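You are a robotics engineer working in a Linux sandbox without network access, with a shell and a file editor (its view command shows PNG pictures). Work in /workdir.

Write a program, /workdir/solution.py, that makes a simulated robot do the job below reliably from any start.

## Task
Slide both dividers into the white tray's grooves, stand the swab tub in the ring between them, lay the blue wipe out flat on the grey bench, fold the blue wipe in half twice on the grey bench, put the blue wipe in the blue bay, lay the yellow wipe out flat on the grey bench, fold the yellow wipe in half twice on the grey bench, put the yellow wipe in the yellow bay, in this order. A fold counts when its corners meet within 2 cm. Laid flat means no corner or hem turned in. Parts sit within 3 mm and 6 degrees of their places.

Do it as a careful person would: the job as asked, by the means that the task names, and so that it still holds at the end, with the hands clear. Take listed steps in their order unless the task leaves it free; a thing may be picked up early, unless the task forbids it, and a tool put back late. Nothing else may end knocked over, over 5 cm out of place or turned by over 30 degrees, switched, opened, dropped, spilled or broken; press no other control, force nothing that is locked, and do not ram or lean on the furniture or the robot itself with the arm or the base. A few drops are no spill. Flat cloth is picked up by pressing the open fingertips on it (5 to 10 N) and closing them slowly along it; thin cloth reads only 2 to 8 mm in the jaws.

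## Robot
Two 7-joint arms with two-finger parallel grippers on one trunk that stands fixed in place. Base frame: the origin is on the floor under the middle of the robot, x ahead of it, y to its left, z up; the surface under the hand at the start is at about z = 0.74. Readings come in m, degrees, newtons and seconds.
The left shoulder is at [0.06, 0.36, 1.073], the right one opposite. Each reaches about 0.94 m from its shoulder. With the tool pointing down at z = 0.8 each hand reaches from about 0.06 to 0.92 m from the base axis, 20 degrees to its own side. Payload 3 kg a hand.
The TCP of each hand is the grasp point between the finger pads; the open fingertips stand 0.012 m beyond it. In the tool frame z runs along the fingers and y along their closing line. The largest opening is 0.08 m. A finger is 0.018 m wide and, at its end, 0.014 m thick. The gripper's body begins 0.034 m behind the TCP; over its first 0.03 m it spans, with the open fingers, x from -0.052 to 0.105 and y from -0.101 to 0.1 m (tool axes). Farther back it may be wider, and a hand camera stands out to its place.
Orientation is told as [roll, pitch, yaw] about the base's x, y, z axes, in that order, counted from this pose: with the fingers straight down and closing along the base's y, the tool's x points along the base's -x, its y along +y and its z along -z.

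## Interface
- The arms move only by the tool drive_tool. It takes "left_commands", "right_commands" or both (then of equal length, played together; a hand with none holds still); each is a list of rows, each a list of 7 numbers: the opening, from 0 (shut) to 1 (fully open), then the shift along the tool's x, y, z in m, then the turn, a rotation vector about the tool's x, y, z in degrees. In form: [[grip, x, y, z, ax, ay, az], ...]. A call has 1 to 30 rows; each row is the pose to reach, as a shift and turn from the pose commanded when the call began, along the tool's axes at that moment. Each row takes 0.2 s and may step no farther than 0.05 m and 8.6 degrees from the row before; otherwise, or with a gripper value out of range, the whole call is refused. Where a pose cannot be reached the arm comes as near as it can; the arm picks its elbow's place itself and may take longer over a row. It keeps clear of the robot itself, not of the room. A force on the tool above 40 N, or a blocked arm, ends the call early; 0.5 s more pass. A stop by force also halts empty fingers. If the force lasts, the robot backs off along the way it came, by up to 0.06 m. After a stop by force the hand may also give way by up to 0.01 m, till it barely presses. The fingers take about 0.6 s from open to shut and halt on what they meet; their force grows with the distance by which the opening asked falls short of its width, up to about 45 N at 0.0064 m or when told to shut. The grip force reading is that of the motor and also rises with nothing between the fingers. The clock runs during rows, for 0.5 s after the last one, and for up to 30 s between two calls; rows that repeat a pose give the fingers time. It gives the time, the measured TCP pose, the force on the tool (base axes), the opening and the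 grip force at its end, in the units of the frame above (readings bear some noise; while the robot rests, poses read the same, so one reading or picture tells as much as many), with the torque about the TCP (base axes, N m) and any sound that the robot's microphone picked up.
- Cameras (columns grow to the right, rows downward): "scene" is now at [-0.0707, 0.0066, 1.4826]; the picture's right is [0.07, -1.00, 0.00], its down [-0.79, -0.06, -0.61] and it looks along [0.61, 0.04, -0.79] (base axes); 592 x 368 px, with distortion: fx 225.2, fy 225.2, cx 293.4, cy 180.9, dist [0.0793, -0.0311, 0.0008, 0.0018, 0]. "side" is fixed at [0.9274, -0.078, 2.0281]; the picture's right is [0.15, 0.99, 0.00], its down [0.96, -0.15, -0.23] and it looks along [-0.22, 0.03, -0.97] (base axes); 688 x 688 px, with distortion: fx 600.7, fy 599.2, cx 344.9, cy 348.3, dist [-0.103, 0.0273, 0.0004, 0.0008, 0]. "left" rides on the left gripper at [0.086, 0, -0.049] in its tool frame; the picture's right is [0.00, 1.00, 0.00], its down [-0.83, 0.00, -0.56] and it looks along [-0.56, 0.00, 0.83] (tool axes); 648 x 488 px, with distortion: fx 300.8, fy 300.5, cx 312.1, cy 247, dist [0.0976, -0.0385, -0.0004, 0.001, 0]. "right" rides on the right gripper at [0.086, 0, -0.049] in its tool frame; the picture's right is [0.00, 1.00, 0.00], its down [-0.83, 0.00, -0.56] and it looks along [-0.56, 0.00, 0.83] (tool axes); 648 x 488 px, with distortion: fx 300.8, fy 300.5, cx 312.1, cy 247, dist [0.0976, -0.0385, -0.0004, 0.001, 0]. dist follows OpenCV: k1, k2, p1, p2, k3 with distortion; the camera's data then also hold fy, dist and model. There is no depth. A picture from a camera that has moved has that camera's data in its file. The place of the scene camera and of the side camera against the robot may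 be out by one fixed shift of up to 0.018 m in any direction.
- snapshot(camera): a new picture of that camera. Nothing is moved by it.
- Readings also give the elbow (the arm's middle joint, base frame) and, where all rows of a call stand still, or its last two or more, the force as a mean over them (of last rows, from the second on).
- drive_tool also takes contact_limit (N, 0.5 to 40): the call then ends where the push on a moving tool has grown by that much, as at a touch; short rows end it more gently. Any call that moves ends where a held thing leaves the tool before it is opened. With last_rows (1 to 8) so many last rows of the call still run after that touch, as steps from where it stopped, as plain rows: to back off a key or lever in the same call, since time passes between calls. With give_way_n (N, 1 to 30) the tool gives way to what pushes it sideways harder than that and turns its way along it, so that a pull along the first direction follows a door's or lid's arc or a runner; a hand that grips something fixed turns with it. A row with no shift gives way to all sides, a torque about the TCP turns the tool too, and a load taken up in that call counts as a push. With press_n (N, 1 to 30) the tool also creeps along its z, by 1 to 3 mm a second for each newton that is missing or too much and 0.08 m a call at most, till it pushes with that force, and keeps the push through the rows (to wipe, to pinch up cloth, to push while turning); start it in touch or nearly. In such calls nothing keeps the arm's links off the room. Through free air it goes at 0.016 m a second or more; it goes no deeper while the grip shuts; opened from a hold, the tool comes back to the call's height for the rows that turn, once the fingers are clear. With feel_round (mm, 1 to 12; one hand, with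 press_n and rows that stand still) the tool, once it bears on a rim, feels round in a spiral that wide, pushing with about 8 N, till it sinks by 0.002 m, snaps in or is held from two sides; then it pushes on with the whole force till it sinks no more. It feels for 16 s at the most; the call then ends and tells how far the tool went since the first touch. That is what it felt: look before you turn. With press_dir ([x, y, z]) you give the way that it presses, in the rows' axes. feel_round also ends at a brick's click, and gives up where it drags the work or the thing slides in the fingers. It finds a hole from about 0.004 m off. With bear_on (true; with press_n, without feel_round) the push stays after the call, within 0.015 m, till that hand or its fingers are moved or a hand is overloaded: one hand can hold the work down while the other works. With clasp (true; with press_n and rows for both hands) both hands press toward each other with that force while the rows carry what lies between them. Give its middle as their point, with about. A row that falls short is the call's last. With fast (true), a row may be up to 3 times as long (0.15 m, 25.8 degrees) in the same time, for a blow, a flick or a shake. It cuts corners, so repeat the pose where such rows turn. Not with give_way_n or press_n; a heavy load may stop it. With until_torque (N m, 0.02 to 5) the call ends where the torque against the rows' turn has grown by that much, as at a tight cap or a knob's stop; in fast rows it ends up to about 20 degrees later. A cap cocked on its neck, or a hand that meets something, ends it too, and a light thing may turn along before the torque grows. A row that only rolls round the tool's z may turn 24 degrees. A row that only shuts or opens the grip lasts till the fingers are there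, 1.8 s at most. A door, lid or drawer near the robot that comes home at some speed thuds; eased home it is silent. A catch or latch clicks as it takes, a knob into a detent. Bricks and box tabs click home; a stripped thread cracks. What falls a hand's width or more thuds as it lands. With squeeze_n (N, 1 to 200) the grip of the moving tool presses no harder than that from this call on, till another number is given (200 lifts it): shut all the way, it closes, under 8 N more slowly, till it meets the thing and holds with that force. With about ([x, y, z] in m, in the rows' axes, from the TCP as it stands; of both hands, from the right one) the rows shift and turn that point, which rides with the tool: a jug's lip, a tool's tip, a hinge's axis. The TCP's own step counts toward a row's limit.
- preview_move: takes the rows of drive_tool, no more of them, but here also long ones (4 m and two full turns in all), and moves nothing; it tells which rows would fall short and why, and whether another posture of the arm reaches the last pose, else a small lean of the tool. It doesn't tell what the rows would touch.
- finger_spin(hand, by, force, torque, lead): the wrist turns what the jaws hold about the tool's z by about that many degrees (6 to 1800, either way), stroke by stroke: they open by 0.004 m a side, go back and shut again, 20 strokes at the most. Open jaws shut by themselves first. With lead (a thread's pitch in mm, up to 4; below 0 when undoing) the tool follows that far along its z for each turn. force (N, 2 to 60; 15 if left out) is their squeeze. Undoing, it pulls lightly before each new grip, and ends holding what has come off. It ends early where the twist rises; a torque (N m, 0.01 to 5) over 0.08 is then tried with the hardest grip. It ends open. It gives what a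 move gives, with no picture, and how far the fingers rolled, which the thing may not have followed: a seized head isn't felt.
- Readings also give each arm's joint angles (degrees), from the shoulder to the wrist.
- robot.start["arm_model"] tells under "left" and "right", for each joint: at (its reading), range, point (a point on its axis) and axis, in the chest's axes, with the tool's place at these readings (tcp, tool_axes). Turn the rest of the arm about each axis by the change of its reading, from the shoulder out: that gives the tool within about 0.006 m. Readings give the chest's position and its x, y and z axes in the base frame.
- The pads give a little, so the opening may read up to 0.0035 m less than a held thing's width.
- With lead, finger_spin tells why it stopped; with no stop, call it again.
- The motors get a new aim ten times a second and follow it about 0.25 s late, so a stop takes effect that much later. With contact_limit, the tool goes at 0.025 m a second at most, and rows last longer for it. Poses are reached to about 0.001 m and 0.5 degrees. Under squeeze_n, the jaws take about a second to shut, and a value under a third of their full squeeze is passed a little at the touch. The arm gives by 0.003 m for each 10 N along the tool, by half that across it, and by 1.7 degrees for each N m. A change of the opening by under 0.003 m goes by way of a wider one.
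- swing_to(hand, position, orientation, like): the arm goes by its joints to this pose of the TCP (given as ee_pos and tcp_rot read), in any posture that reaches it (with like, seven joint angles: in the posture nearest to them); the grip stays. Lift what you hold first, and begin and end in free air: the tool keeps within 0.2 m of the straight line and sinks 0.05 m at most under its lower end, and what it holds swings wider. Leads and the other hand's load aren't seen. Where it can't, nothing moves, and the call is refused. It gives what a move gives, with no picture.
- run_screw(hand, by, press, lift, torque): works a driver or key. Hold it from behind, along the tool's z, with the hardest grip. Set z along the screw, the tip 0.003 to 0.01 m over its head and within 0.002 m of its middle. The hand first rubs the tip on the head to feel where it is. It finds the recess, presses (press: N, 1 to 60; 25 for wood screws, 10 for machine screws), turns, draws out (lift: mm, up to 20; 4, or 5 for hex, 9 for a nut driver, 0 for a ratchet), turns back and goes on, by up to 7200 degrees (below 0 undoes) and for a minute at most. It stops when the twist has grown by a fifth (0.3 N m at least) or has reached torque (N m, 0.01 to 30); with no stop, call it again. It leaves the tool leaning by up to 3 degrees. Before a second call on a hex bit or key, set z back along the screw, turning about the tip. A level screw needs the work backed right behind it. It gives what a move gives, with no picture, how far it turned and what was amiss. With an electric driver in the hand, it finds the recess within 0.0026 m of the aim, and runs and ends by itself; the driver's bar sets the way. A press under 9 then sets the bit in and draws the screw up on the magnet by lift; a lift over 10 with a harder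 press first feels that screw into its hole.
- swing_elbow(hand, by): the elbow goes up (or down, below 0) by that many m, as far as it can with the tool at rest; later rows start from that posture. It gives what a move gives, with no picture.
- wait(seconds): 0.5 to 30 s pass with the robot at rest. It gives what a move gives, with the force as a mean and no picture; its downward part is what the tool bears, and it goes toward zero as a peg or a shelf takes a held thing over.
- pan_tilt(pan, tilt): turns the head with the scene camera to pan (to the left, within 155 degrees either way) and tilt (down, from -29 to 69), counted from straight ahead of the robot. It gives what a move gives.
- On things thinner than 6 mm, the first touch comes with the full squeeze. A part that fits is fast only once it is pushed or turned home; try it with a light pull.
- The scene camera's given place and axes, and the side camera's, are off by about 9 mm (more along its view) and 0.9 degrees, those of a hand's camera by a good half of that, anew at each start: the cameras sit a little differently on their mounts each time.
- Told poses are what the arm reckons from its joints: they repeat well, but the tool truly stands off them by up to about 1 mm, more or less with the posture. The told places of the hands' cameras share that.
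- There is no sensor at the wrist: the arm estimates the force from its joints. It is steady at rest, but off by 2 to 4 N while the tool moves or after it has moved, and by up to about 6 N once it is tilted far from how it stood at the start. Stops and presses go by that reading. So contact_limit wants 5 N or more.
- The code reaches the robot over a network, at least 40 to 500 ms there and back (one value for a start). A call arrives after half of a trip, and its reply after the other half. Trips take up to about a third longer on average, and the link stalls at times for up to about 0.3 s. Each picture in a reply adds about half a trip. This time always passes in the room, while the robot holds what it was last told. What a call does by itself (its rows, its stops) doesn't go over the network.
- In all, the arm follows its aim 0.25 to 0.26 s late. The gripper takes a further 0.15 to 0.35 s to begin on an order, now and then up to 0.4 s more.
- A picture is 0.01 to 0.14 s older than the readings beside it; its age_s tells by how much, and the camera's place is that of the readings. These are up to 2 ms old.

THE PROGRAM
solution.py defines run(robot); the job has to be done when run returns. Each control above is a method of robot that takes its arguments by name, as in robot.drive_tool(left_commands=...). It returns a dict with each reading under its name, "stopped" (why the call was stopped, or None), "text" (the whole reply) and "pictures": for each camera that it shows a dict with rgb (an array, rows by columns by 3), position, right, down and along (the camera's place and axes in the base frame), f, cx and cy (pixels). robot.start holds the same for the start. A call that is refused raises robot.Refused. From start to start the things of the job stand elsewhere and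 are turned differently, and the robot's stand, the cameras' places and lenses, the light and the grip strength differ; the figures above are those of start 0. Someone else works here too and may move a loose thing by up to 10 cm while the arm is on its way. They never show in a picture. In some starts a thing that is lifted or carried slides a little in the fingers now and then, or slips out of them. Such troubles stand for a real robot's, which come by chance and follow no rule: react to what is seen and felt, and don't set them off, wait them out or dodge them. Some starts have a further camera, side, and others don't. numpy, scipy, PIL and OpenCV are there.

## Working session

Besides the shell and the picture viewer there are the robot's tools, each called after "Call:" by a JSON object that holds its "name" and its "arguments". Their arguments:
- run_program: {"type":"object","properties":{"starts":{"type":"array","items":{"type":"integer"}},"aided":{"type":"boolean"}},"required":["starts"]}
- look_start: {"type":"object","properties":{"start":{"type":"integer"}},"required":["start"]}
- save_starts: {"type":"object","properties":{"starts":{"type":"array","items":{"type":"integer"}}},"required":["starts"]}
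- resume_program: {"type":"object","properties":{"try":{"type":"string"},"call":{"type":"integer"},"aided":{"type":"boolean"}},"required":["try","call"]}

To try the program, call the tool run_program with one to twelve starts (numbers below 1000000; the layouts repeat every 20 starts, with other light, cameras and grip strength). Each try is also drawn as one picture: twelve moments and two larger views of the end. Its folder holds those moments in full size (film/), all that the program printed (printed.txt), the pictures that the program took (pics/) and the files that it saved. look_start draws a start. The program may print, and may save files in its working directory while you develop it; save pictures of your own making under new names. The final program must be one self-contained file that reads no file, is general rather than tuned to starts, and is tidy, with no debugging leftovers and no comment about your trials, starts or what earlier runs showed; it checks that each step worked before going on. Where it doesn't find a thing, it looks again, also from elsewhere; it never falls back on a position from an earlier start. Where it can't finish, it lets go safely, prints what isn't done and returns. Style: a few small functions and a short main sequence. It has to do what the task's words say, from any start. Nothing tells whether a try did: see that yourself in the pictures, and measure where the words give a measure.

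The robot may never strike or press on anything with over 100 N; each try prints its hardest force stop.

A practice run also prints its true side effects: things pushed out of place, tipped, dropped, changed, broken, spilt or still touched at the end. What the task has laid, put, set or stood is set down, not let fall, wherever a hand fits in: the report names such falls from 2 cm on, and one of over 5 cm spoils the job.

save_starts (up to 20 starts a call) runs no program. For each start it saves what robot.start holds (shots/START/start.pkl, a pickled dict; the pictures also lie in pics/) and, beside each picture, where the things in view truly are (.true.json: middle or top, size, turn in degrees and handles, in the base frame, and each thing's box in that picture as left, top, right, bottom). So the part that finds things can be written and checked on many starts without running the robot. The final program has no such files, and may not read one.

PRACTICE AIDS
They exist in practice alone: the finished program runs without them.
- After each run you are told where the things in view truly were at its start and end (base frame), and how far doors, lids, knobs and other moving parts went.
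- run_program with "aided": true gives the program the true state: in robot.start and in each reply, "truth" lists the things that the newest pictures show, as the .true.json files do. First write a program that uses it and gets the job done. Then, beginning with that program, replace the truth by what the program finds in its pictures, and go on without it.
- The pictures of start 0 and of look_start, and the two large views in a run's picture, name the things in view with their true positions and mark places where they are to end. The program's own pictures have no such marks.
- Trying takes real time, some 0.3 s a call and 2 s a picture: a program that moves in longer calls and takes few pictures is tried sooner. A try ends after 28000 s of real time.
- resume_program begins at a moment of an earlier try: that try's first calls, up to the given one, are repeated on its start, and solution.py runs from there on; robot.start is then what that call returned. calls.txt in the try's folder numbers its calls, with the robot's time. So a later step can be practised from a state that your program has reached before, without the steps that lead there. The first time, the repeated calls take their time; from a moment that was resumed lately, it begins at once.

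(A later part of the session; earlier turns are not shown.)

```bash
cd /workdir; cat src/a_core.py; cat dev/x_b5.py
```

```text
"""Stocks a cleaning-kit tray: two dividers, a swab tub and two folded wipes."""
from collections import namedtuple
from itertools import combinations, permutations, product

import cv2
import numpy as np
from scipy.ndimage import gaussian_filter1d, minimum_filter1d
from scipy.optimize import least_squares
from scipy.spatial import ConvexHull
from scipy.spatial.transform import Rotation

HANDS = ("left", "right")
SIDE = {"left": 1, "right": -1}
SHOULDER = {hand: np.array([0.06, 0.36 * SIDE[hand], 1.073]) for hand in HANDS}
UP = np.array([0.0, 0.0, 1.0])
BENCH = 0.74            # height of the bench top
FINGERTIP = 0.012       # fingertips beyond the TCP
OPEN = 0.08             # largest opening of a hand


class Failed(Exception):
    """A step that could not be done."""


# ---------------------------------------------------------------- geometry

def unit(v):
    return np.asarray(v, float) / (np.linalg.norm(v, axis=-1, keepdims=True) + 1e-12)


def gap(a, b):
    return np.linalg.norm(np.asarray(a)[..., :2] - np.asarray(b)[..., :2], axis=-1)


def heading(v):
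    return np.degrees(np.arctan2(v[1], v[0]))


def way(angle):
    return np.array([np.cos(np.radians(angle)), np.sin(np.radians(angle)), 0.0])


def wrap(angle, period=360):
    return (angle + period / 2) % period - period / 2


def at_height(p, z):
    return np.array([p[0], p[1], z], float)


def frame(position, yaw=0.0, pitch=0.0, roll=0.0):
    pose = np.eye(4)
    pose[:3, :3] = Rotation.from_euler("xyz", [roll, pitch, yaw], degrees=True).as_matrix()
    pose[:3, 3] = position
    return pose


FINGERS_DOWN = np.diag([-1.0, 1.0, -1.0, 1.0])


def tool(position, yaw=0.0, pitch=0.0, roll=0.0):
    """A pose of the TCP; with no angles its fingers point down and close along y."""
    return frame(position, yaw, pitch, roll) @ FINGERS_DOWN


def shifted(pose, by):
    return frame(by) @ pose


def nudged(pose, by):
    """The pose shifted and turned (rotation vector) in its own axes."""
    change = frame(by[:3])
    change[:3, :3] = Rotation.from_rotvec(by[3:]).as_matrix()
    return pose @ change


def placed(pose, points):
    return np.asarray(points, float) @ pose[:3, :3].T + pose[:3, 3]


def box(xs, ys, zs):
    return np.array(list(product(xs, ys, zs)), float)


def disc(radius, z=0.0, count=32):
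    turn = np.linspace(0, 2 * np.pi, count, endpoint=False)
    return np.c_[radius * np.cos(turn), radius * np.sin(turn), np.full(count, z)]


# ---------------------------------------------------------------- pictures

CONTRAST = {"blue": (-1, 0, 1), "yellow": (0.5, 0.5, -1), "red": (1, -1, 0), "green": (-0.5, 1, -0.5)}


class View:
    """A picture with its camera; fix is the error of the camera's told pose."""

    def __init__(self, picture, fix):
        self.lens = np.array([[picture["f"], 0, picture["cx"]],
                              [0, picture.get("fy", picture["f"]), picture["cy"]], [0, 0, 1.0]])
        self.dist = np.asarray(picture.get("dist", np.zeros(5)), float)
        self.told = frame(picture["position"])
        axes = np.array([picture["right"], picture["down"], picture["along"]], float).T
        self.told[:3, :3] = Rotation.from_matrix(axes).as_matrix()
        self.pose = nudged(self.told, fix)
        rgb = np.asarray(picture["rgb"], np.float32) + 8
        ratios = (rgb / rgb[..., 1:2])[::4, ::4].reshape(-1, 3)
        greys = ratios[np.ptp(ratios, axis=1) < 0.25]
        self.rgb = rgb / np.median(greys if len(greys) else ratios, axis=0)

    def rays(self, pixels):
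        flat = cv2.undistortPointsIter(np.asarray(pixels, float).reshape(-1, 1, 2), self.lens,
                                       self.dist, None, None, (3, 30, 1e-6))[:, 0]
        return np.c_[flat, np.ones(len(flat))]

    def on_plane(self, pixels, z):
        eye, ways = self.pose[:3, 3], self.rays(pixels) @ self.pose[:3, :3].T
        return eye + ways * ((z - eye[2]) / np.minimum(ways[:, 2:], -0.05))

    def pixels(self, points):
        seen = placed(np.linalg.inv(self.pose), points)
        x, y = np.moveaxis(seen[..., :2] / np.maximum(seen[..., 2:], 1e-3), -1, 0)
        k1, k2, p1, p2, k3 = self.dist
        r = np.minimum(x * x + y * y, 2.5)
        bend = 1 + r * (k1 + r * (k2 + r * k3))
        bent = np.stack([x * bend + 2 * p1 * x * y + p2 * (r + 2 * x * x),
                         y * bend + 2 * p2 * x * y + p1 * (r + 2 * y * y)], -1)
        return bent * np.diag(self.lens)[:2] + self.lens[:2, 2]

    def mask(self, colour):
        light = np.log(cv2.GaussianBlur(self.rgb, (0, 0), 0.8))
        red, blue = light[..., 0] - light[..., 1], light[..., 2] - light[..., 1]
        return {"blue": (blue - red > 0.18) & (blue > 0.02) & (red < -0.04),
                "yellow": (blue < -0.2) & (red > -0.04) & (red < -blue),
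                "red": red - np.abs(blue) > 0.22,
                "green": (red < -0.22) & (blue < -0.1)}[colour]

    def cover(self, colour):
        """How much of each pixel the colour fills, from 0 to 1."""
        tint = cv2.GaussianBlur(self.rgb @ np.float32(CONTRAST[colour]) / self.rgb.sum(2), (0, 0), 0.8)
        mask = self.mask(colour)
        full = np.median(tint[mask]) if mask.any() else 1.0
        return np.float32(np.clip(tint / full, 0, 1) * cv2.dilate(np.uint8(mask), np.ones((3, 3))))

    def blobs(self, colour, least=12):
        """The connected patches of a colour as masks, the largest first."""
        _, labels, stats, _ = cv2.connectedComponentsWithStats(self.mask(colour).astype(np.uint8))
        order = 1 + np.argsort(-stats[1:, cv2.CC_STAT_AREA])
        return [labels == k for k in order[:12] if stats[k, cv2.CC_STAT_AREA] >= least]

    def middle(self, blob, z):
        return self.on_plane(np.argwhere(blob).mean(0)[::-1], z)[0]

    def area(self, blob, z):
        return cv2.contourArea(np.float32(self.on_plane(outline(blob), z)[:, :2]))

    def edge(self, blob, colour):
        """Rays through the outline of a patch, to a fraction of a pixel."""
        rim = outline(blob)
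        along = unit(np.roll(rim, -3, 0) - np.roll(rim, 3, 0))
        outward = np.c_[-along[:, 1], along[:, 0]]
        probes = (rim[:, None] + np.linspace(-3, 3, 25)[:, None] * outward[:, None]).astype(np.float32)
        profile = cv2.remap(self.rgb @ np.float32(CONTRAST[colour]), probes, None, cv2.INTER_LINEAR)
        profile -= profile[:, -3:].mean(1, keepdims=True)
        step = np.maximum(profile[:, :3].mean(1), 1e-3)
        offset = np.clip(profile / step[:, None], 0, 1).sum(1) / 4 - 3.125
        keep = (rim > 4).all(1) & (rim < np.array(blob.shape[::-1]) - 5).all(1) & (step > np.median(step) / 2)
        return self.rays(rim + offset[:, None] * outward)[keep][::2]


def outline(mask):
    contours = cv2.findContours(mask.astype(np.uint8), cv2.RETR_EXTERNAL, cv2.CHAIN_APPROX_NONE)[0]
    return max(contours, key=cv2.contourArea)[:, 0].astype(float)


def misfit(camera, rays, solids):
    """By how many pixels each ray passes outside the silhouette of convex solids."""
    gaps = []
    for solid in solids:
        seen = placed(np.linalg.inv(camera), solid)
        sides = ConvexHull(seen[:, :2] / np.maximum(seen[:, 2:], 0.01), qhull_options="QJ").equations
        gaps.append((rays @ sides.T).max(1))
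    return 300 * np.min(gaps, axis=0)


def solve(residuals, spread):
    """Robust fit of parameters expected within spread of zero; gives them and the share that fits."""
    spread = np.asarray(spread, float)
    x = np.ones(len(spread))
    for scale in (8.0, 2.0, 0.7):
        x = least_squares(lambda x: np.r_[residuals((x - 1) * spread), x - 1], x, loss="cauchy",
                          f_scale=scale, diff_step=1e-4, max_nfev=15, ftol=1e-4).x
    return (x - 1) * spread, np.mean(np.abs(residuals((x - 1) * spread)) < 1.5)


# ---------------------------------------------------------------- the robot

class Rig:
    """The robot, moved by poses in the base frame."""

    def __init__(self, robot):
        self.robot = robot
        self.state = robot.start
        self.fix = {camera: np.zeros(6) for camera in HANDS + ("scene",)}
        self.opening = {hand: min(self.width(hand), OPEN) for hand in HANDS}

    def pose(self, hand):
        roll, pitch, yaw = self.state[hand + "_tcp_rot"]
        return tool(self.state[hand + "_ee_pos"], yaw, pitch, roll)

    def place(self, hand):
        return self.pose(hand)[:3, 3]

    def width(self, hand):
        return self.state[hand + "_gripper_width"]

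    def force(self, hand):
        return np.array(self.state[hand + "_force"])

    def look(self, camera):
        return View(self.robot.snapshot(camera=camera)["pictures"][camera], self.fix[camera])

    def follow(self, *stations, step=0.04, **options):
        """Leads the hands through stations, each a pose for every hand; gives why it stopped early, if it did."""
        marks = {hand: np.array([coordinates(hand, pose) for pose in [self.pose(hand), *(s[hand] for s in stations)]])
                 for hand in stations[0]}
        legs = np.abs(np.diff(list(marks.values()), axis=1))
        counts = np.maximum(np.linalg.norm(legs[..., :3], axis=2) / step, legs[..., 3:].sum(2) / 8.4)
        ends = np.r_[0, np.cumsum(np.maximum(1, np.ceil(counts.max(0))))]
        rows = {hand: [tool(c[:3], *c[3:]) for c in
                       np.transpose([np.interp(np.arange(ends[-1] + 1), ends, m) for m in marks[hand].T])]
                for hand in marks}
        for first in range(0, int(ends[-1]), 30):
            commands = {hand + "_commands": [row(self.opening[hand], poses[first], pose)
                                             for pose in poses[first + 1:first + 31]]
                        for hand, poses in rows.items()}
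            self.state = self.robot.drive_tool(**commands, **options)
            if self.state["stopped"]:
                break
        return self.state["stopped"]

    def move(self, hand, *poses, **options):
        return self.follow(*({hand: pose} for pose in poses), **options)

    def grip(self, hands, opening, rows=1, **options):
        """Brings the fingers of the hands to an opening, over so many rows."""
        commands = {}
        for hand in hands:
            widths = np.linspace(self.opening[hand], opening, rows + 1)[1:]
            commands[hand + "_commands"] = [row(width, np.eye(4), np.eye(4)) for width in widths]
            self.opening[hand] = opening
        self.state = self.robot.drive_tool(**commands, **options)

    def travel(self, hand, pose, clear=0.15):
        """Goes to a pose by way of a height that is clear of the things on the bench."""
        ends = [self.pose(hand), pose]
        over = [shifted(end, UP * max(0.0, BENCH + clear - end[2, 3])) for end in ends]
        stopped = self.move(hand, *over, pose)
        return not stopped and np.linalg.norm(self.place(hand) - pose[:3, 3]) < 0.006


def coordinates(hand, pose):
    """Position, yaw, pitch and roll of a tool pose, the yaw within the wrist's range."""
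    roll, pitch, yaw = Rotation.from_matrix((pose @ FINGERS_DOWN)[:3, :3]).as_euler("xyz", degrees=True)
    middle = -55 * SIDE[hand]
    return np.r_[pose[:3, 3], middle + wrap(yaw - middle), pitch, roll]


def row(opening, start, pose):
    change = np.linalg.inv(start) @ pose
    turn = Rotation.from_matrix(change[:3, :3]).as_rotvec(degrees=True)
    return np.r_[np.clip(opening / OPEN, 0, 1), change[:3, 3], turn].tolist()


def viewpoint(target, distance, yaw, pitch):
    """The tool pose whose camera looks at the target from that far."""
    pose = tool(target, yaw, pitch)
    return pose @ frame(-np.array([0.086, 0, -0.049]) - distance * np.array([-0.563, 0, 0.826]))


def stretch(hand, pose):
    """Distance from the shoulder to the wrist; the arm is straight at 0.72."""
    axis = pose[:3, 2]
    arm = pose[:3, 3] - 0.207 * axis - SHOULDER[hand]
    return np.linalg.norm(arm - 0.088 * unit(arm - (arm @ axis) * axis))


def reaching(hand, position, yaw, rise=0.1):
    """The most upright tool pose at a position from which the hand can still rise."""
    for lean in range(0, 55, 5):
        pose = tool(position, yaw, -lean)
        if max(stretch(hand, pose), stretch(hand, shifted(pose, rise * UP))) < 0.69 + lean / 2000:
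            break
    return pose


def overlook(hand, target, distance):
    """The steepest pose in reach that shows the target in the part of the picture that the fingers leave free."""
    for pitch in np.arange(np.interp(gap(target, SHOULDER[hand]), (0.36, 0.48), (40, 20)), -35, -5):
        pose = tool(target, heading(target - SHOULDER[hand]), pitch)
        pose = pose @ frame(-np.array([0.086, 0, -0.049]) - distance * np.array([-0.375, 0, 0.927]))
        if stretch(hand, pose) < 0.68:
            break
    return pose

def pick(*a):
    return a[RNG.integers(len(a))]

def held(rig, poses, **kw):
    rec("held", widths=np.array([rig.width(hand) for hand in poses]), **kw)

def crease(shape, inset):
    (right, left), _ = midlines(shape.quad())
    return (left + right) / 2, max(gap(left, right) / 2 - inset, 0.046), heading(left - right) - 90

def sight(rig, colour, tray, shape, inset, opening, lean):
    middle, half, facing = crease(shape, inset)
    approach(rig, abreast(middle, max(half, 0.085), facing, lean=lean), opening, 0.125)
    return Shape([rig.look(hand) for hand in HANDS], colour, middle, lambda points: in_tray(tray, points), reach=0.17)

def fold_once(rig, colour, tray, shape):
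    p = begin("F1", op=0.03)
    rec("far", shape)
    shape = sight(rig, colour, tray, shape, 0.022, p["op"], 0)
    middle, half, facing = crease(shape, 0.022)
    pair_up(rec("pre", shape, mid=middle, facing=facing), middle, facing, 1)
    V["pics"] = 0
    for attempt in range(3):
        if take_up(rig, abreast(middle, half, facing), p["op"] + 0.01 * attempt, 0.0015):
            break
    else:
        return None
    poses = abreast(WORK - [0.04, 0, 0], half, 0)
    trail(rig, poses, way(0), (0.04, 0.1, 0), (0.17, 0.15, 0), step=0.025)
    trail(rig, poses, way(0), (0.17, 0.12, 0), (0.11, 0.088, 0), (0.06, 0.05, 0), (0, 0.006, 0))
    let_go(rig, poses, 0.035)
    trail(rig, poses, way(0), (0, 0.003, 0), (-0.04, 0.003, 0), (-0.04, 0.023, 0), (-0.02, 0.06, 0), step=0.01)
    shape = survey(rig, colour, tray, WORK)
    rec("post", shape)
    return shape

def fold_again(rig, colour, tray, shape, **kw):
    p = begin("F2", **dict(dict(op=0.066, turn=pick(90, -90)), **kw))
    for _ in range(3):
        across, along = sorted(midlines(shape.quad()), key=lambda line: gap(*line))
        right, left = across[across[:, 1].argsort()]
        middle, facing = (left + right) / 2, heading(left - right) - 90
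        if -8 < facing < 15 and gap(middle, WORK) < 0.04:
            break
        slide(rig, middle, WORK, 4 - facing if abs(facing) < 60 else wrap(4 - facing + 90, 180) + p["turn"])
        shape = survey(rig, colour, tray, WORK)
    V["fore"], V["hand"] = 180, -np.sign(p["turn"])
    shape = sight(rig, colour, tray, shape, 0.017, p["op"], 9)
    middle, half, facing = crease(shape, 0.017)
    middle = middle - 0.001 * way(0)
    pair_up(rec("pre", shape, mid=middle, facing=facing + 180), middle, facing + 180, 2)
    ok = take_up(rig, abreast(middle, half, facing, lean=9), p["op"], 0.0027)
    if ok:
        poses, T = abreast(WORK + [0.05, 0, 0], half, 0, lean=9), 50
        trail(rig, poses, way(180), (0.05, 0.12, 0))
        rec("hang")
        trail(rig, poses, way(180), (0.07, 0.135, 25), (0.13, 0.135, T), (0.245, 0.13, T), (0.245, 0.083, T), step=0.025)
        trail(rig, poses, way(180), (0.19, 0.07, T), (0.14, 0.052, 48), (0.06, 0.045, 44), (0.04, 0.034, 37), (0.02, 0.018, 25))
        let_go(rig, poses, 0.035)
        trail(rig, poses, way(180), (-0.015, 0.018, 25), (-0.02, 0.04, 0), (0, 0.06, 0), step=0.01)
    carry(rig, abreast(WORK, half + 0.05, 0, 0.06, 9))
    V["pics"] = 1
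    return done(rig, colour, tray, way(180)) if ok else None

def done(rig, colour, tray, back):
    shape = survey(rig, colour, tray, WORK, "right", 0.28)
    rec("post", shape, back=back)
    return shape

def grasp(rig, shape, p):
    outward = V["fore"] + 45 * V["hand"]
    quad = shape.quad()
    quad = np.roll(quad, -(quad @ way(outward)).argmax(), 0)
    if p["how"] == "A":
        out = unit(unit(quad[0] - quad[1]) + unit(quad[0] - quad[3]))
        twist = 180 * (abs(wrap(heading(out) + 135)) < 60)
        poses = {"right": tool(quad[0] - p["depth"] * out, heading(out) + twist)}
        rec("pre", shape, back=out)
        approach(rig, poses, OPEN)
        press(rig, poses, 0.5, 0.003)
        for _ in range(3):
            w = rig.width("right") / OPEN
            rig.state = rig.robot.drive_tool(right_commands=[[min(w, 1) * (1 - k / 20), 0.0002 * (k % 2), 0, 0, 0, 0, 0] for k in range(1, 21)])
            if not rig.state["stopped"]: break
        rig.grip(poses, 0.0)
    else:
        along = unit(quad[int(-V["hand"])] - quad[0])
        out = np.cross(UP, along) * V["hand"]
        twist = min((90, -90), key=lambda t: abs(wrap(heading(out) + t - 85)))
        opening = p["depth"] + 0.015
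        poses = {"right": tilted(tool(quad[0] + p["at"] * along - (p["depth"] - opening / 2) * out, heading(out) + twist), -out, p["roll"])}
        rec("pre", shape, back=out)
        approach(rig, poses, opening)
        pinch(rig, poses, 9)
    rec("shut", widths=np.array([rig.width("right")]), look=["right"], back=out)
    trail(rig, poses, -out, (0.012, 0.04, 0), (0.06, 0.16, 0))
    held(rig, poses, back=out)
    return twist

def set_down(rig, poses, back, floor, p):
    trail(rig, poses, back, *([(0.045, 0.15, 0), (0.04, 0.085, 0), (0.02, 0.045, 0)] if p["how"] == "A" else [(0.11, 0.14, 0), (0.08, 0.085, 0), (0.03, 0.04, 0)]), (0, floor + 0.012, 0), (0, floor + 0.004, 0))
    let_go(rig, poses, 0.035 if p["how"] == "A" else p["depth"] + 0.012)
    rec("open", look=["right"], back=-back)
    trail(rig, poses, back, (0, 0.02, 0), step=0.01)
    rig.opening["right"] = 0.07
    trail(rig, poses, back, (0, 0.045, 0), (0, 0.045, 0), (0, 0.045, 0), (0, 0.08, 0), (0.06, 0.08, 0))
    rec("off", back=-back)
    if p["how"] == "A":
        rig.grip(poses, 0.0)
        trail(rig, poses, back, (0.05, 0.03, 0), (0.015, floor + 0.012, 0), (0.015, floor + 0.002, 0), (0.015, floor + 0.002, 0), (0.015, floor + 0.014, 0),
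              (-0.004, floor + 0.012, 0), (-0.004, floor + 0.002, 0), (-0.004, floor + 0.002, 0), (-0.004, 0.06, 0), step=0.008)

def hop(rig, colour, tray, shape, how, **kw):
    p = begin("hop", **dict(dict(how="A", depth=pick(0.02, 0.028)) if how == "A" else dict(how="B", depth=pick(0.035, 0.05), at=pick(0.025, 0.055), roll=pick(3, 5)), **kw))
    twist = grasp(rig, shape, p)
    if how == "A":
        outward = -45 if twist else 45
        V["fore"] = outward - 45 * V["hand"]
    else:
        outward = V["fore"] = 0 if twist > 0 else 180
    out = way(outward)
    set_down(rig, {"right": tool(WORK + 0.05 * out, outward + twist)}, -out, 0, p)
    return done(rig, colour, tray, out)

def find_wipe(rig, colour, tray):
    found = [middle for middle, blob in spot(rig.look("scene"), colour, BENCH + 0.015, 20) if not in_tray(tray, middle)]
    return found[0] if found else WORK

def experiment(rig):
    global RNG
    RNG = np.random.default_rng(int(np.asarray(rig.robot.start["pictures"]["scene"]["rgb"]).sum()) + 1)
    tray = both_calibrated(rig, False)
    hows = pick("AB", "BA")
    for V["cycle"], colour in enumerate(BAY):
        V["colour"] = colour
        ev("CYCLE")
        begin("flat")
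        shape = lay_flat(rig, colour, tray, find_wipe(rig, colour, tray))
        rec("post", shape)
        for step in (fold_once, fold_again):
            shape = shape and step(rig, colour, tray, shape)
        for k in range(4 if shape else 0):
            if worst(np.array(cloth()["own_corners"])) > 0.05: break
            shape = hop(rig, colour, tray, shape, hows[V["cycle"]])
        if colour == "blue":
            shape = survey(rig, colour, tray, WORK)
            drag(rig, shape.middle, -45, 0.05, ((0.42, 0.4), 45))
```

```bash
cd /workdir; cat src/c_see.py; cat src/d_cloth.py
```

```text
# ---------------------------------------------------------------- seeing a wipe

WIPE = 0.245        # side of a wipe
CELL = 0.001        # grain of the map of the bench


class Shape:
    """The silhouette of a wipe on the bench, around a place, as far as the views show it."""

    def __init__(self, views, colour, around, hidden=None, z=BENCH + 0.003, reach=0.26):
        self.origin = at_height(np.asarray(around) - reach, z)
        cells = self.points(np.moveaxis(np.indices([int(2 * reach / CELL)] * 2)[::-1], 0, -1))
        cover, self.seen = np.ones(cells.shape[:2], np.float32), np.zeros(cells.shape[:2], bool)
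        for view in views:
            pixels = np.float32(view.pixels(cells))
            free = ((pixels > 2) & (pixels < np.array(view.rgb.shape[1::-1]) * [1, 0.65] - 3)).all(2)
            coloured = cv2.remap(view.cover(colour), pixels, None, cv2.INTER_LINEAR)
            cover[free] = np.minimum(cover, coloured)[free]
            self.seen |= free
        if hidden:
            self.seen &= ~hidden(cells)
        _, labels, stats, _ = cv2.connectedComponentsWithStats(np.uint8(cover * self.seen > 0.5))
        sizes = np.r_[0, stats[1:, cv2.CC_STAT_AREA]]
        if sizes.max() < 300:
            raise Failed(f"the {colour} wipe is not where it was")
        rim = outline(labels == sizes.argmax())
        self.mask = cv2.fillPoly(np.zeros(labels.shape, np.uint8), [np.int32(rim)], 1)
        self.share = self.mask.sum() * (CELL / WIPE) ** 2
        self.middle = self.points(np.argwhere(self.mask).mean(0)[::-1])
        rim = gaussian_filter1d(rim[::-1], 1.2, axis=0, mode="wrap")
        run = np.r_[0, np.cumsum(gap(rim, np.roll(rim, -1, 0)))]
        rim = np.transpose([np.interp(np.arange(run[-1]), run, np.r_[c, c[0]]) for c in rim.T])
        inner = cv2.erode(np.uint8(self.seen), np.ones((7, 7)), borderValue=0)
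        self.real = inner[tuple(np.int32(rim.round()).T[::-1])] > 0
        self.rim = self.points(rim)

    def points(self, cells):
        return self.origin + CELL * np.insert(np.asarray(cells, float), 2, 0, axis=-1)

    def inside(self, near, depth=0.04):
        """The place nearest to a point that lies so deep within the silhouette, or as deep as any."""
        deep = CELL * cv2.distanceTransform(self.mask, cv2.DIST_L2, 5)
        places = self.points(np.argwhere(deep >= min(depth, deep.max()))[:, ::-1])
        return places[gap(places, near).argmin()]

    def quad(self):
        """The corners, anticlockwise, of the four straight sides that fit the outline best."""
        rim = self.rim[self.real, :2]
        turn = cv2.minAreaRect(np.float32(rim))[2]
        outward = np.array([way(turn + 90 * k)[:2] for k in range(4)])
        reach = rim @ outward.T
        nearest = (reach - np.percentile(reach, 95, axis=0)).argmax(1)
        lines = []
        for k in range(4):
            side = rim[nearest == k] if (nearest == k).sum() > 5 else rim
            u, v, x, y = cv2.fitLine(np.float32(side / CELL), cv2.DIST_HUBER, 0, 0.01, 0.001)[:, 0]
            lines.append([v, -u, (u * y - v * x) * CELL])
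        meets = np.cross(lines, np.roll(lines, -1, 0))
        return np.c_[meets[:, :2] / (meets[:, 2:] + 1e-9), np.full(4, BENCH)]

    def lack(self):
        """The heading of the side on which the outline falls shortest of the whole square that fits it best."""
        rim, fits = self.rim[::3], []
        for turn in range(360):
            axes = np.array([way(turn), way(turn + 90)])
            across = rim @ axes.T
            middle = across.min(0) + WIPE / 2
            depth = WIPE / 2 - np.abs(across - middle).max(1)
            fits.append((np.abs(np.minimum(depth - 0.002, 0.01)).sum(), turn, middle @ axes))
        _, turn, middle = min(fits)
        side = box((1,), np.linspace(-1, 1, 13), (0,)) * WIPE / 2
        return max(turn + np.arange(0, 360, 90), key=lambda out: gap(placed(frame(middle, out), side)[:, None], rim).min(1).sum())


# ---------------------------------------------------------------- handling a wipe

TOUCH = BENCH + FINGERTIP + 0.002       # height of the TCP with the fingertips on a wipe
WORK = np.array([0.40, 0.01, BENCH])    # where both arms work freely side by side
EDGE = 0.225                            # of the bench, toward the robot
GIVE = 0.0003                           # of an arm along its tool, for each newton
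ASIDE = {"left": tool((0.52, 0.33, 0.85), -30), "right": tool((0.46, -0.36, 0.82), 10)}


def raised(poses, height):
    """The poses with the fingertips that high over a wipe."""
    return {hand: shifted(pose, (TOUCH + height - pose[2, 3]) * UP) for hand, pose in poses.items()}


def abreast(middle, half, facing, height=0.0, lean=0.0, toe=(90, 90)):
    """Both hands back to back, each half from the middle and turned in by its toe."""
    pair = frame(at_height(middle, TOUCH + height), facing)
    return {hand: pair @ tool([0, SIDE[hand] * half, 0], -SIDE[hand] * turn, -lean) for hand, turn in zip(HANDS, toe)}


def carry(rig, *stations, step=0.025):
    """Follows the stations, and goes on where a jolt or a slip stops the move."""
    for _ in range(4):
        start = {hand: rig.pose(hand) for hand in stations[0]}
        if not rig.follow(*stations, step=step):
            return
        hand = next(iter(start))
        places = np.array([station[hand][:3, 3] for station in (start, *stations)])
        off = np.linalg.norm(places - rig.place(hand), axis=1)
        stations = stations[np.argmin(off[:-1] + off[1:] - np.linalg.norm(np.diff(places, axis=0), axis=1)):]
    raise Failed("an arm is blocked")


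def approach(rig, poses, opening, height=0.055):
    """Brings the hands over the poses, keeping low where they come near the trunk."""
    rig.opening.update(dict.fromkeys(poses, opening))
    over = raised(poses, height)
    halfway = {}
    for hand, pose in over.items():
        start, end = coordinates(hand, rig.pose(hand)), coordinates(hand, pose)
        middle = (start + end) / 2
        halfway[hand] = tool(middle[:3] - abs(start[2] - end[2]) / 4 * UP, *middle[3:])
    rig.follow(halfway, over)
    return all(gap(rig.place(hand), pose[:3, 3]) < 0.006 for hand, pose in over.items())


def press(rig, poses, force, under=0.0015):
    """Sets the fingertips down with about that force, told by how far the arms give."""
    rig.follow(raised(poses, 0.018))
    aim = raised(poses, -under)
    if rig.follow(aim, step=0.005):
        aim = {hand: rig.pose(hand) for hand in poses}
    bear_down(rig, {hand: force - (rig.place(hand)[2] - aim[hand][2, 3]) / GIVE for hand in poses})


def bear_down(rig, forces):
    rig.follow({hand: shifted(rig.pose(hand), -GIVE * force * UP) for hand, force in forces.items()})


def lift_off(rig, hands, height=0.05):
    carry(rig, raised({hand: rig.pose(hand) for hand in hands}, height))


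def survey(rig, colour, tray, place, hand="left", distance=0.41):
    """Looks down on the wipe with one hand's camera, the other hand aside."""
    other = HANDS[hand == "left"]
    if gap(rig.place(other), ASIDE[other][:3, 3]) > 0.02:
        approach(rig, {other: ASIDE[other]}, OPEN, ASIDE[other][2, 3] - TOUCH)
    elsewhere = [(0.62, 0.25), (0.45, 0.05), (0.72, 0.05), (0.5, 0.4)]
    for attempt in range(7):
        pose = overlook(hand, at_height(place, BENCH), distance if place[0] < 0.55 else 0.32)
        approach(rig, {hand: pose}, OPEN, pose[2, 3] - TOUCH)
        try:
            shape = Shape([rig.look(hand)], colour, at_height(place, BENCH), lambda points: in_tray(tray, points) | (points[..., 0] < 0.225))
        except Failed:
            if not elsewhere:
                raise
            place = elsewhere.pop(0)
            continue
        if shape.real.all() or gap(shape.middle, place) < 0.02:
            break
        place = shape.middle
    mark("survey", shape)  # DEV
    return shape


def sides_of(quad):
    return gap(quad, np.roll(quad, -1, 0))


def lies_flat(shape, slack):
    quad = shape.quad()
    strays = [abs(cv2.pointPolygonTest(np.float32(quad[:, :2]), tuple(point[:2]), True)) for point in shape.rim[::3]]
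    blunt = gap(quad[:, None], shape.rim).min(1)
    if shape.share > 0.85: mark("    flat?", round(shape.share, 3), mm(sides_of(quad)), mm(gap(quad[:2], quad[2:])), mm(max(strays)), mm(blunt))  # DEV
    return shape.share > 0.93 and sides_of(quad).min() > WIPE - 0.009 - slack and max(strays) < 0.008 and blunt.max() < 0.008 + slack / 3


def midlines(quad):
    """The two lines that join the middles of opposite sides: across from right to left, and along from near to far."""
    middles = (quad + np.roll(quad, -1, 0)) / 2
    across, along = sorted((middles[::2], middles[1::2]), key=lambda line: abs(unit(line[0] - line[1])[0]))
    return across[across[:, 1].argsort()], along[along[:, 0].argsort()]


def drag(rig, grab, yaw, opening, *path, hand="left"):
    """Presses the fingertips on the wipe and slides it along a path of places, each with a turn."""
    poses = {hand: tool(grab, yaw)}
    approach(rig, poses, opening, 0.07)
    press(rig, poses, 5)
    z = rig.place(hand)[2]
    carry(rig, *({hand: tool(at_height(goal, z), yaw + turn)} for goal, turn in path), step=0.02)
    lift_off(rig, poses, 0.07)


def slide(rig, grab, goal, turn, hand="left"):
    """Shifts and turns the wipe as a whole."""
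    yaw = (heading(grab - SHOULDER[hand]) + heading(goal - SHOULDER[hand]) - turn) / 2
    drag(rig, grab, yaw, OPEN, (goal, turn), hand=hand)
    mark("slide", round(turn), round(gap(grab, goal), 2))  # DEV


def fetch(rig, shape):
    """Slides the wipe to the work place, first toward the robot and so clear of the other wipe."""
    grab = shape.inside(shape.middle + 0.3 * way(-120), 0.018)
    yaw = heading(grab + WORK - 2 * SHOULDER["left"])
    drag(rig, grab, yaw, 0.015, ((0.46, max(grab[1], 0.03)), 0), (WORK - [0.06, 0.08, 0], 0))
    mark("fetch")  # DEV


def scrape(rig, shape, outward, behind):
    """Slides one side of the wipe over the bench's edge and back, which hangs and scrapes its folds out."""
    grab = shape.inside(shape.middle - behind * way(outward), 0.04 if shape.share > 0.6 else 0.025)
    turn = wrap(180 - outward)
    path = [(placed(frame(WORK, part), grab - shape.middle), part) for part in np.linspace(0, turn, 4)[1:]]
    y = path[-1][0][1]
    drag(rig, grab, -55 - turn / 2, 0.05 if shape.share > 0.6 else 0.02, *path, ((EDGE + 0.04, y), turn), ((WORK[0] + behind, y), turn))
    mark("scrape", round(outward), behind)  # DEV


def lay_flat(rig, colour, tray, place):
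    """Brings the wipe to the work place and spreads it there, square to the robot; gives its shape."""
    share, skew = 0, -0.002
    for attempt in range(20):
        shape, place = survey(rig, colour, tray, place), WORK
        if gap(shape.middle, WORK) > 0.15:
            fetch(rig, shape)
        elif not lies_flat(shape, 0.0005 * max(attempt - 5, 0)):
            stalled = abs(shape.share - share) < 0.015
            if stalled and shape.share < 0.6:
                shake_out(rig, shape.inside(shape.middle + way(90 * attempt + 45), 0.02))
            else:
                scrape(rig, shape, shape.lack() + 90 * stalled, 0.06)
        else:
            quad = shape.quad()
            (right, left), (near, far) = midlines(quad)
            turn = 94 - heading(left - right)
            if (far - near) @ unit(left - right) < skew:
                skew, turn = (far - near) @ unit(left - right) - 0.002, turn - 90 * np.sign(turn)
            elif abs(turn) < 11 and gap(shape.middle, WORK) < 0.035:
                return shape
            slide(rig, shape.middle, WORK, turn)
        share = shape.share
    raise Failed(f"the {colour} wipe could not be laid flat")


def pinch(rig, poses, force, still=(0, 0, 0), smooth=True):
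    """Pinches up the wipe under each hand; a finger on the side that still points to stays in its place."""
    press(rig, poses, force)
    for _ in range(4):
        commands = {}
        count = max(2, int(max(rig.width(hand) for hand in poses) / 0.0032))
        for hand, pose in poses.items():
            width, side = rig.width(hand), np.round(pose[:3, 1] @ still)
            commands[hand + "_commands"] = [[width * (1 - k / count) / OPEN, 0.0002 * (k % 2), side * width / 2 * (k - 1) / count, 0, 0, 0, 0]
                                            for k in range(1, count + 1)]
        if smooth:
            rig.state = rig.robot.drive_tool(**commands)
            rig.opening.update(dict.fromkeys(poses, 0.0))
        else:
            rig.grip(poses, 0.0, 4)
        if not rig.state["stopped"]:
            break
        bear_down(rig, dict.fromkeys(poses, force))
    rig.grip(poses, 0.0)
    return np.array([rig.width(hand) for hand in poses])


def let_go(rig, hands, opening):
    """Opens the fingers along the wipe, which smooths out the pinch."""
    rig.grip(hands, opening, 2)
    if rig.state["stopped"]:
        rig.grip(hands, opening)


def take_up(rig, poses, opening, least, inward=np.zeros(3), force=8, smooth=True):
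    """Pinches the wipe and lifts it a little; lets go again unless each hold reads at least so thick."""
    approach(rig, poses, opening)
    widths = pinch(rig, poses, force, inward, smooth)
    lifted = raised({hand: shifted(pose, (opening / 2 + 0.012) * inward) for hand, pose in poses.items()}, 0.04)
    rec("shut", widths=widths, look=list(poses))  # DEV
    if widths.min() > least:
        carry(rig, lifted, step=0.012)
        if min(rig.width(hand) for hand in poses) > least:
            return True
        carry(rig, raised(poses, 0), step=0.012)
    mark("missed", widths)  # DEV
    let_go(rig, poses, opening)
    lift_off(rig, poses)
    return False


def tilted(pose, toward, angle):
    """The pose with the fingers swung by an angle toward a level direction."""
    return nudged(pose, np.r_[0, 0, 0, np.radians(angle) * np.cross(toward, UP) @ pose[:3, :3]])


def trail(rig, poses, back, *path, step=0.018):
    """Leads the hands along a path: how far back from the poses, how high, and how far the fingers swing back."""
    carry(rig, *(raised({hand: shifted(tilted(pose, back, tilt), behind * back) for hand, pose in poses.items()}, height)
                 for behind, height, tilt in path), step=step)


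def shake_out(rig, grab):
    """Lifts the wipe by its top layer, so that its folds fall open, and trails it down again."""
    poses = {"left": tool(grab, -45)}
    if take_up(rig, poses, 0.03, 0.001):
        path = ((0.5, 0.14), (0.56, 0.3), (0.52, 0.22), (0.42, 0.1), (0.33, 0.03), (0.3, 0.006))
        carry(rig, *({"left": tool((x, WORK[1], TOUCH + height), -90)} for x, height in path))
        let_go(rig, poses, 0.04)
        lift_off(rig, poses, 0.06)
    mark("shake")  # DEV
```

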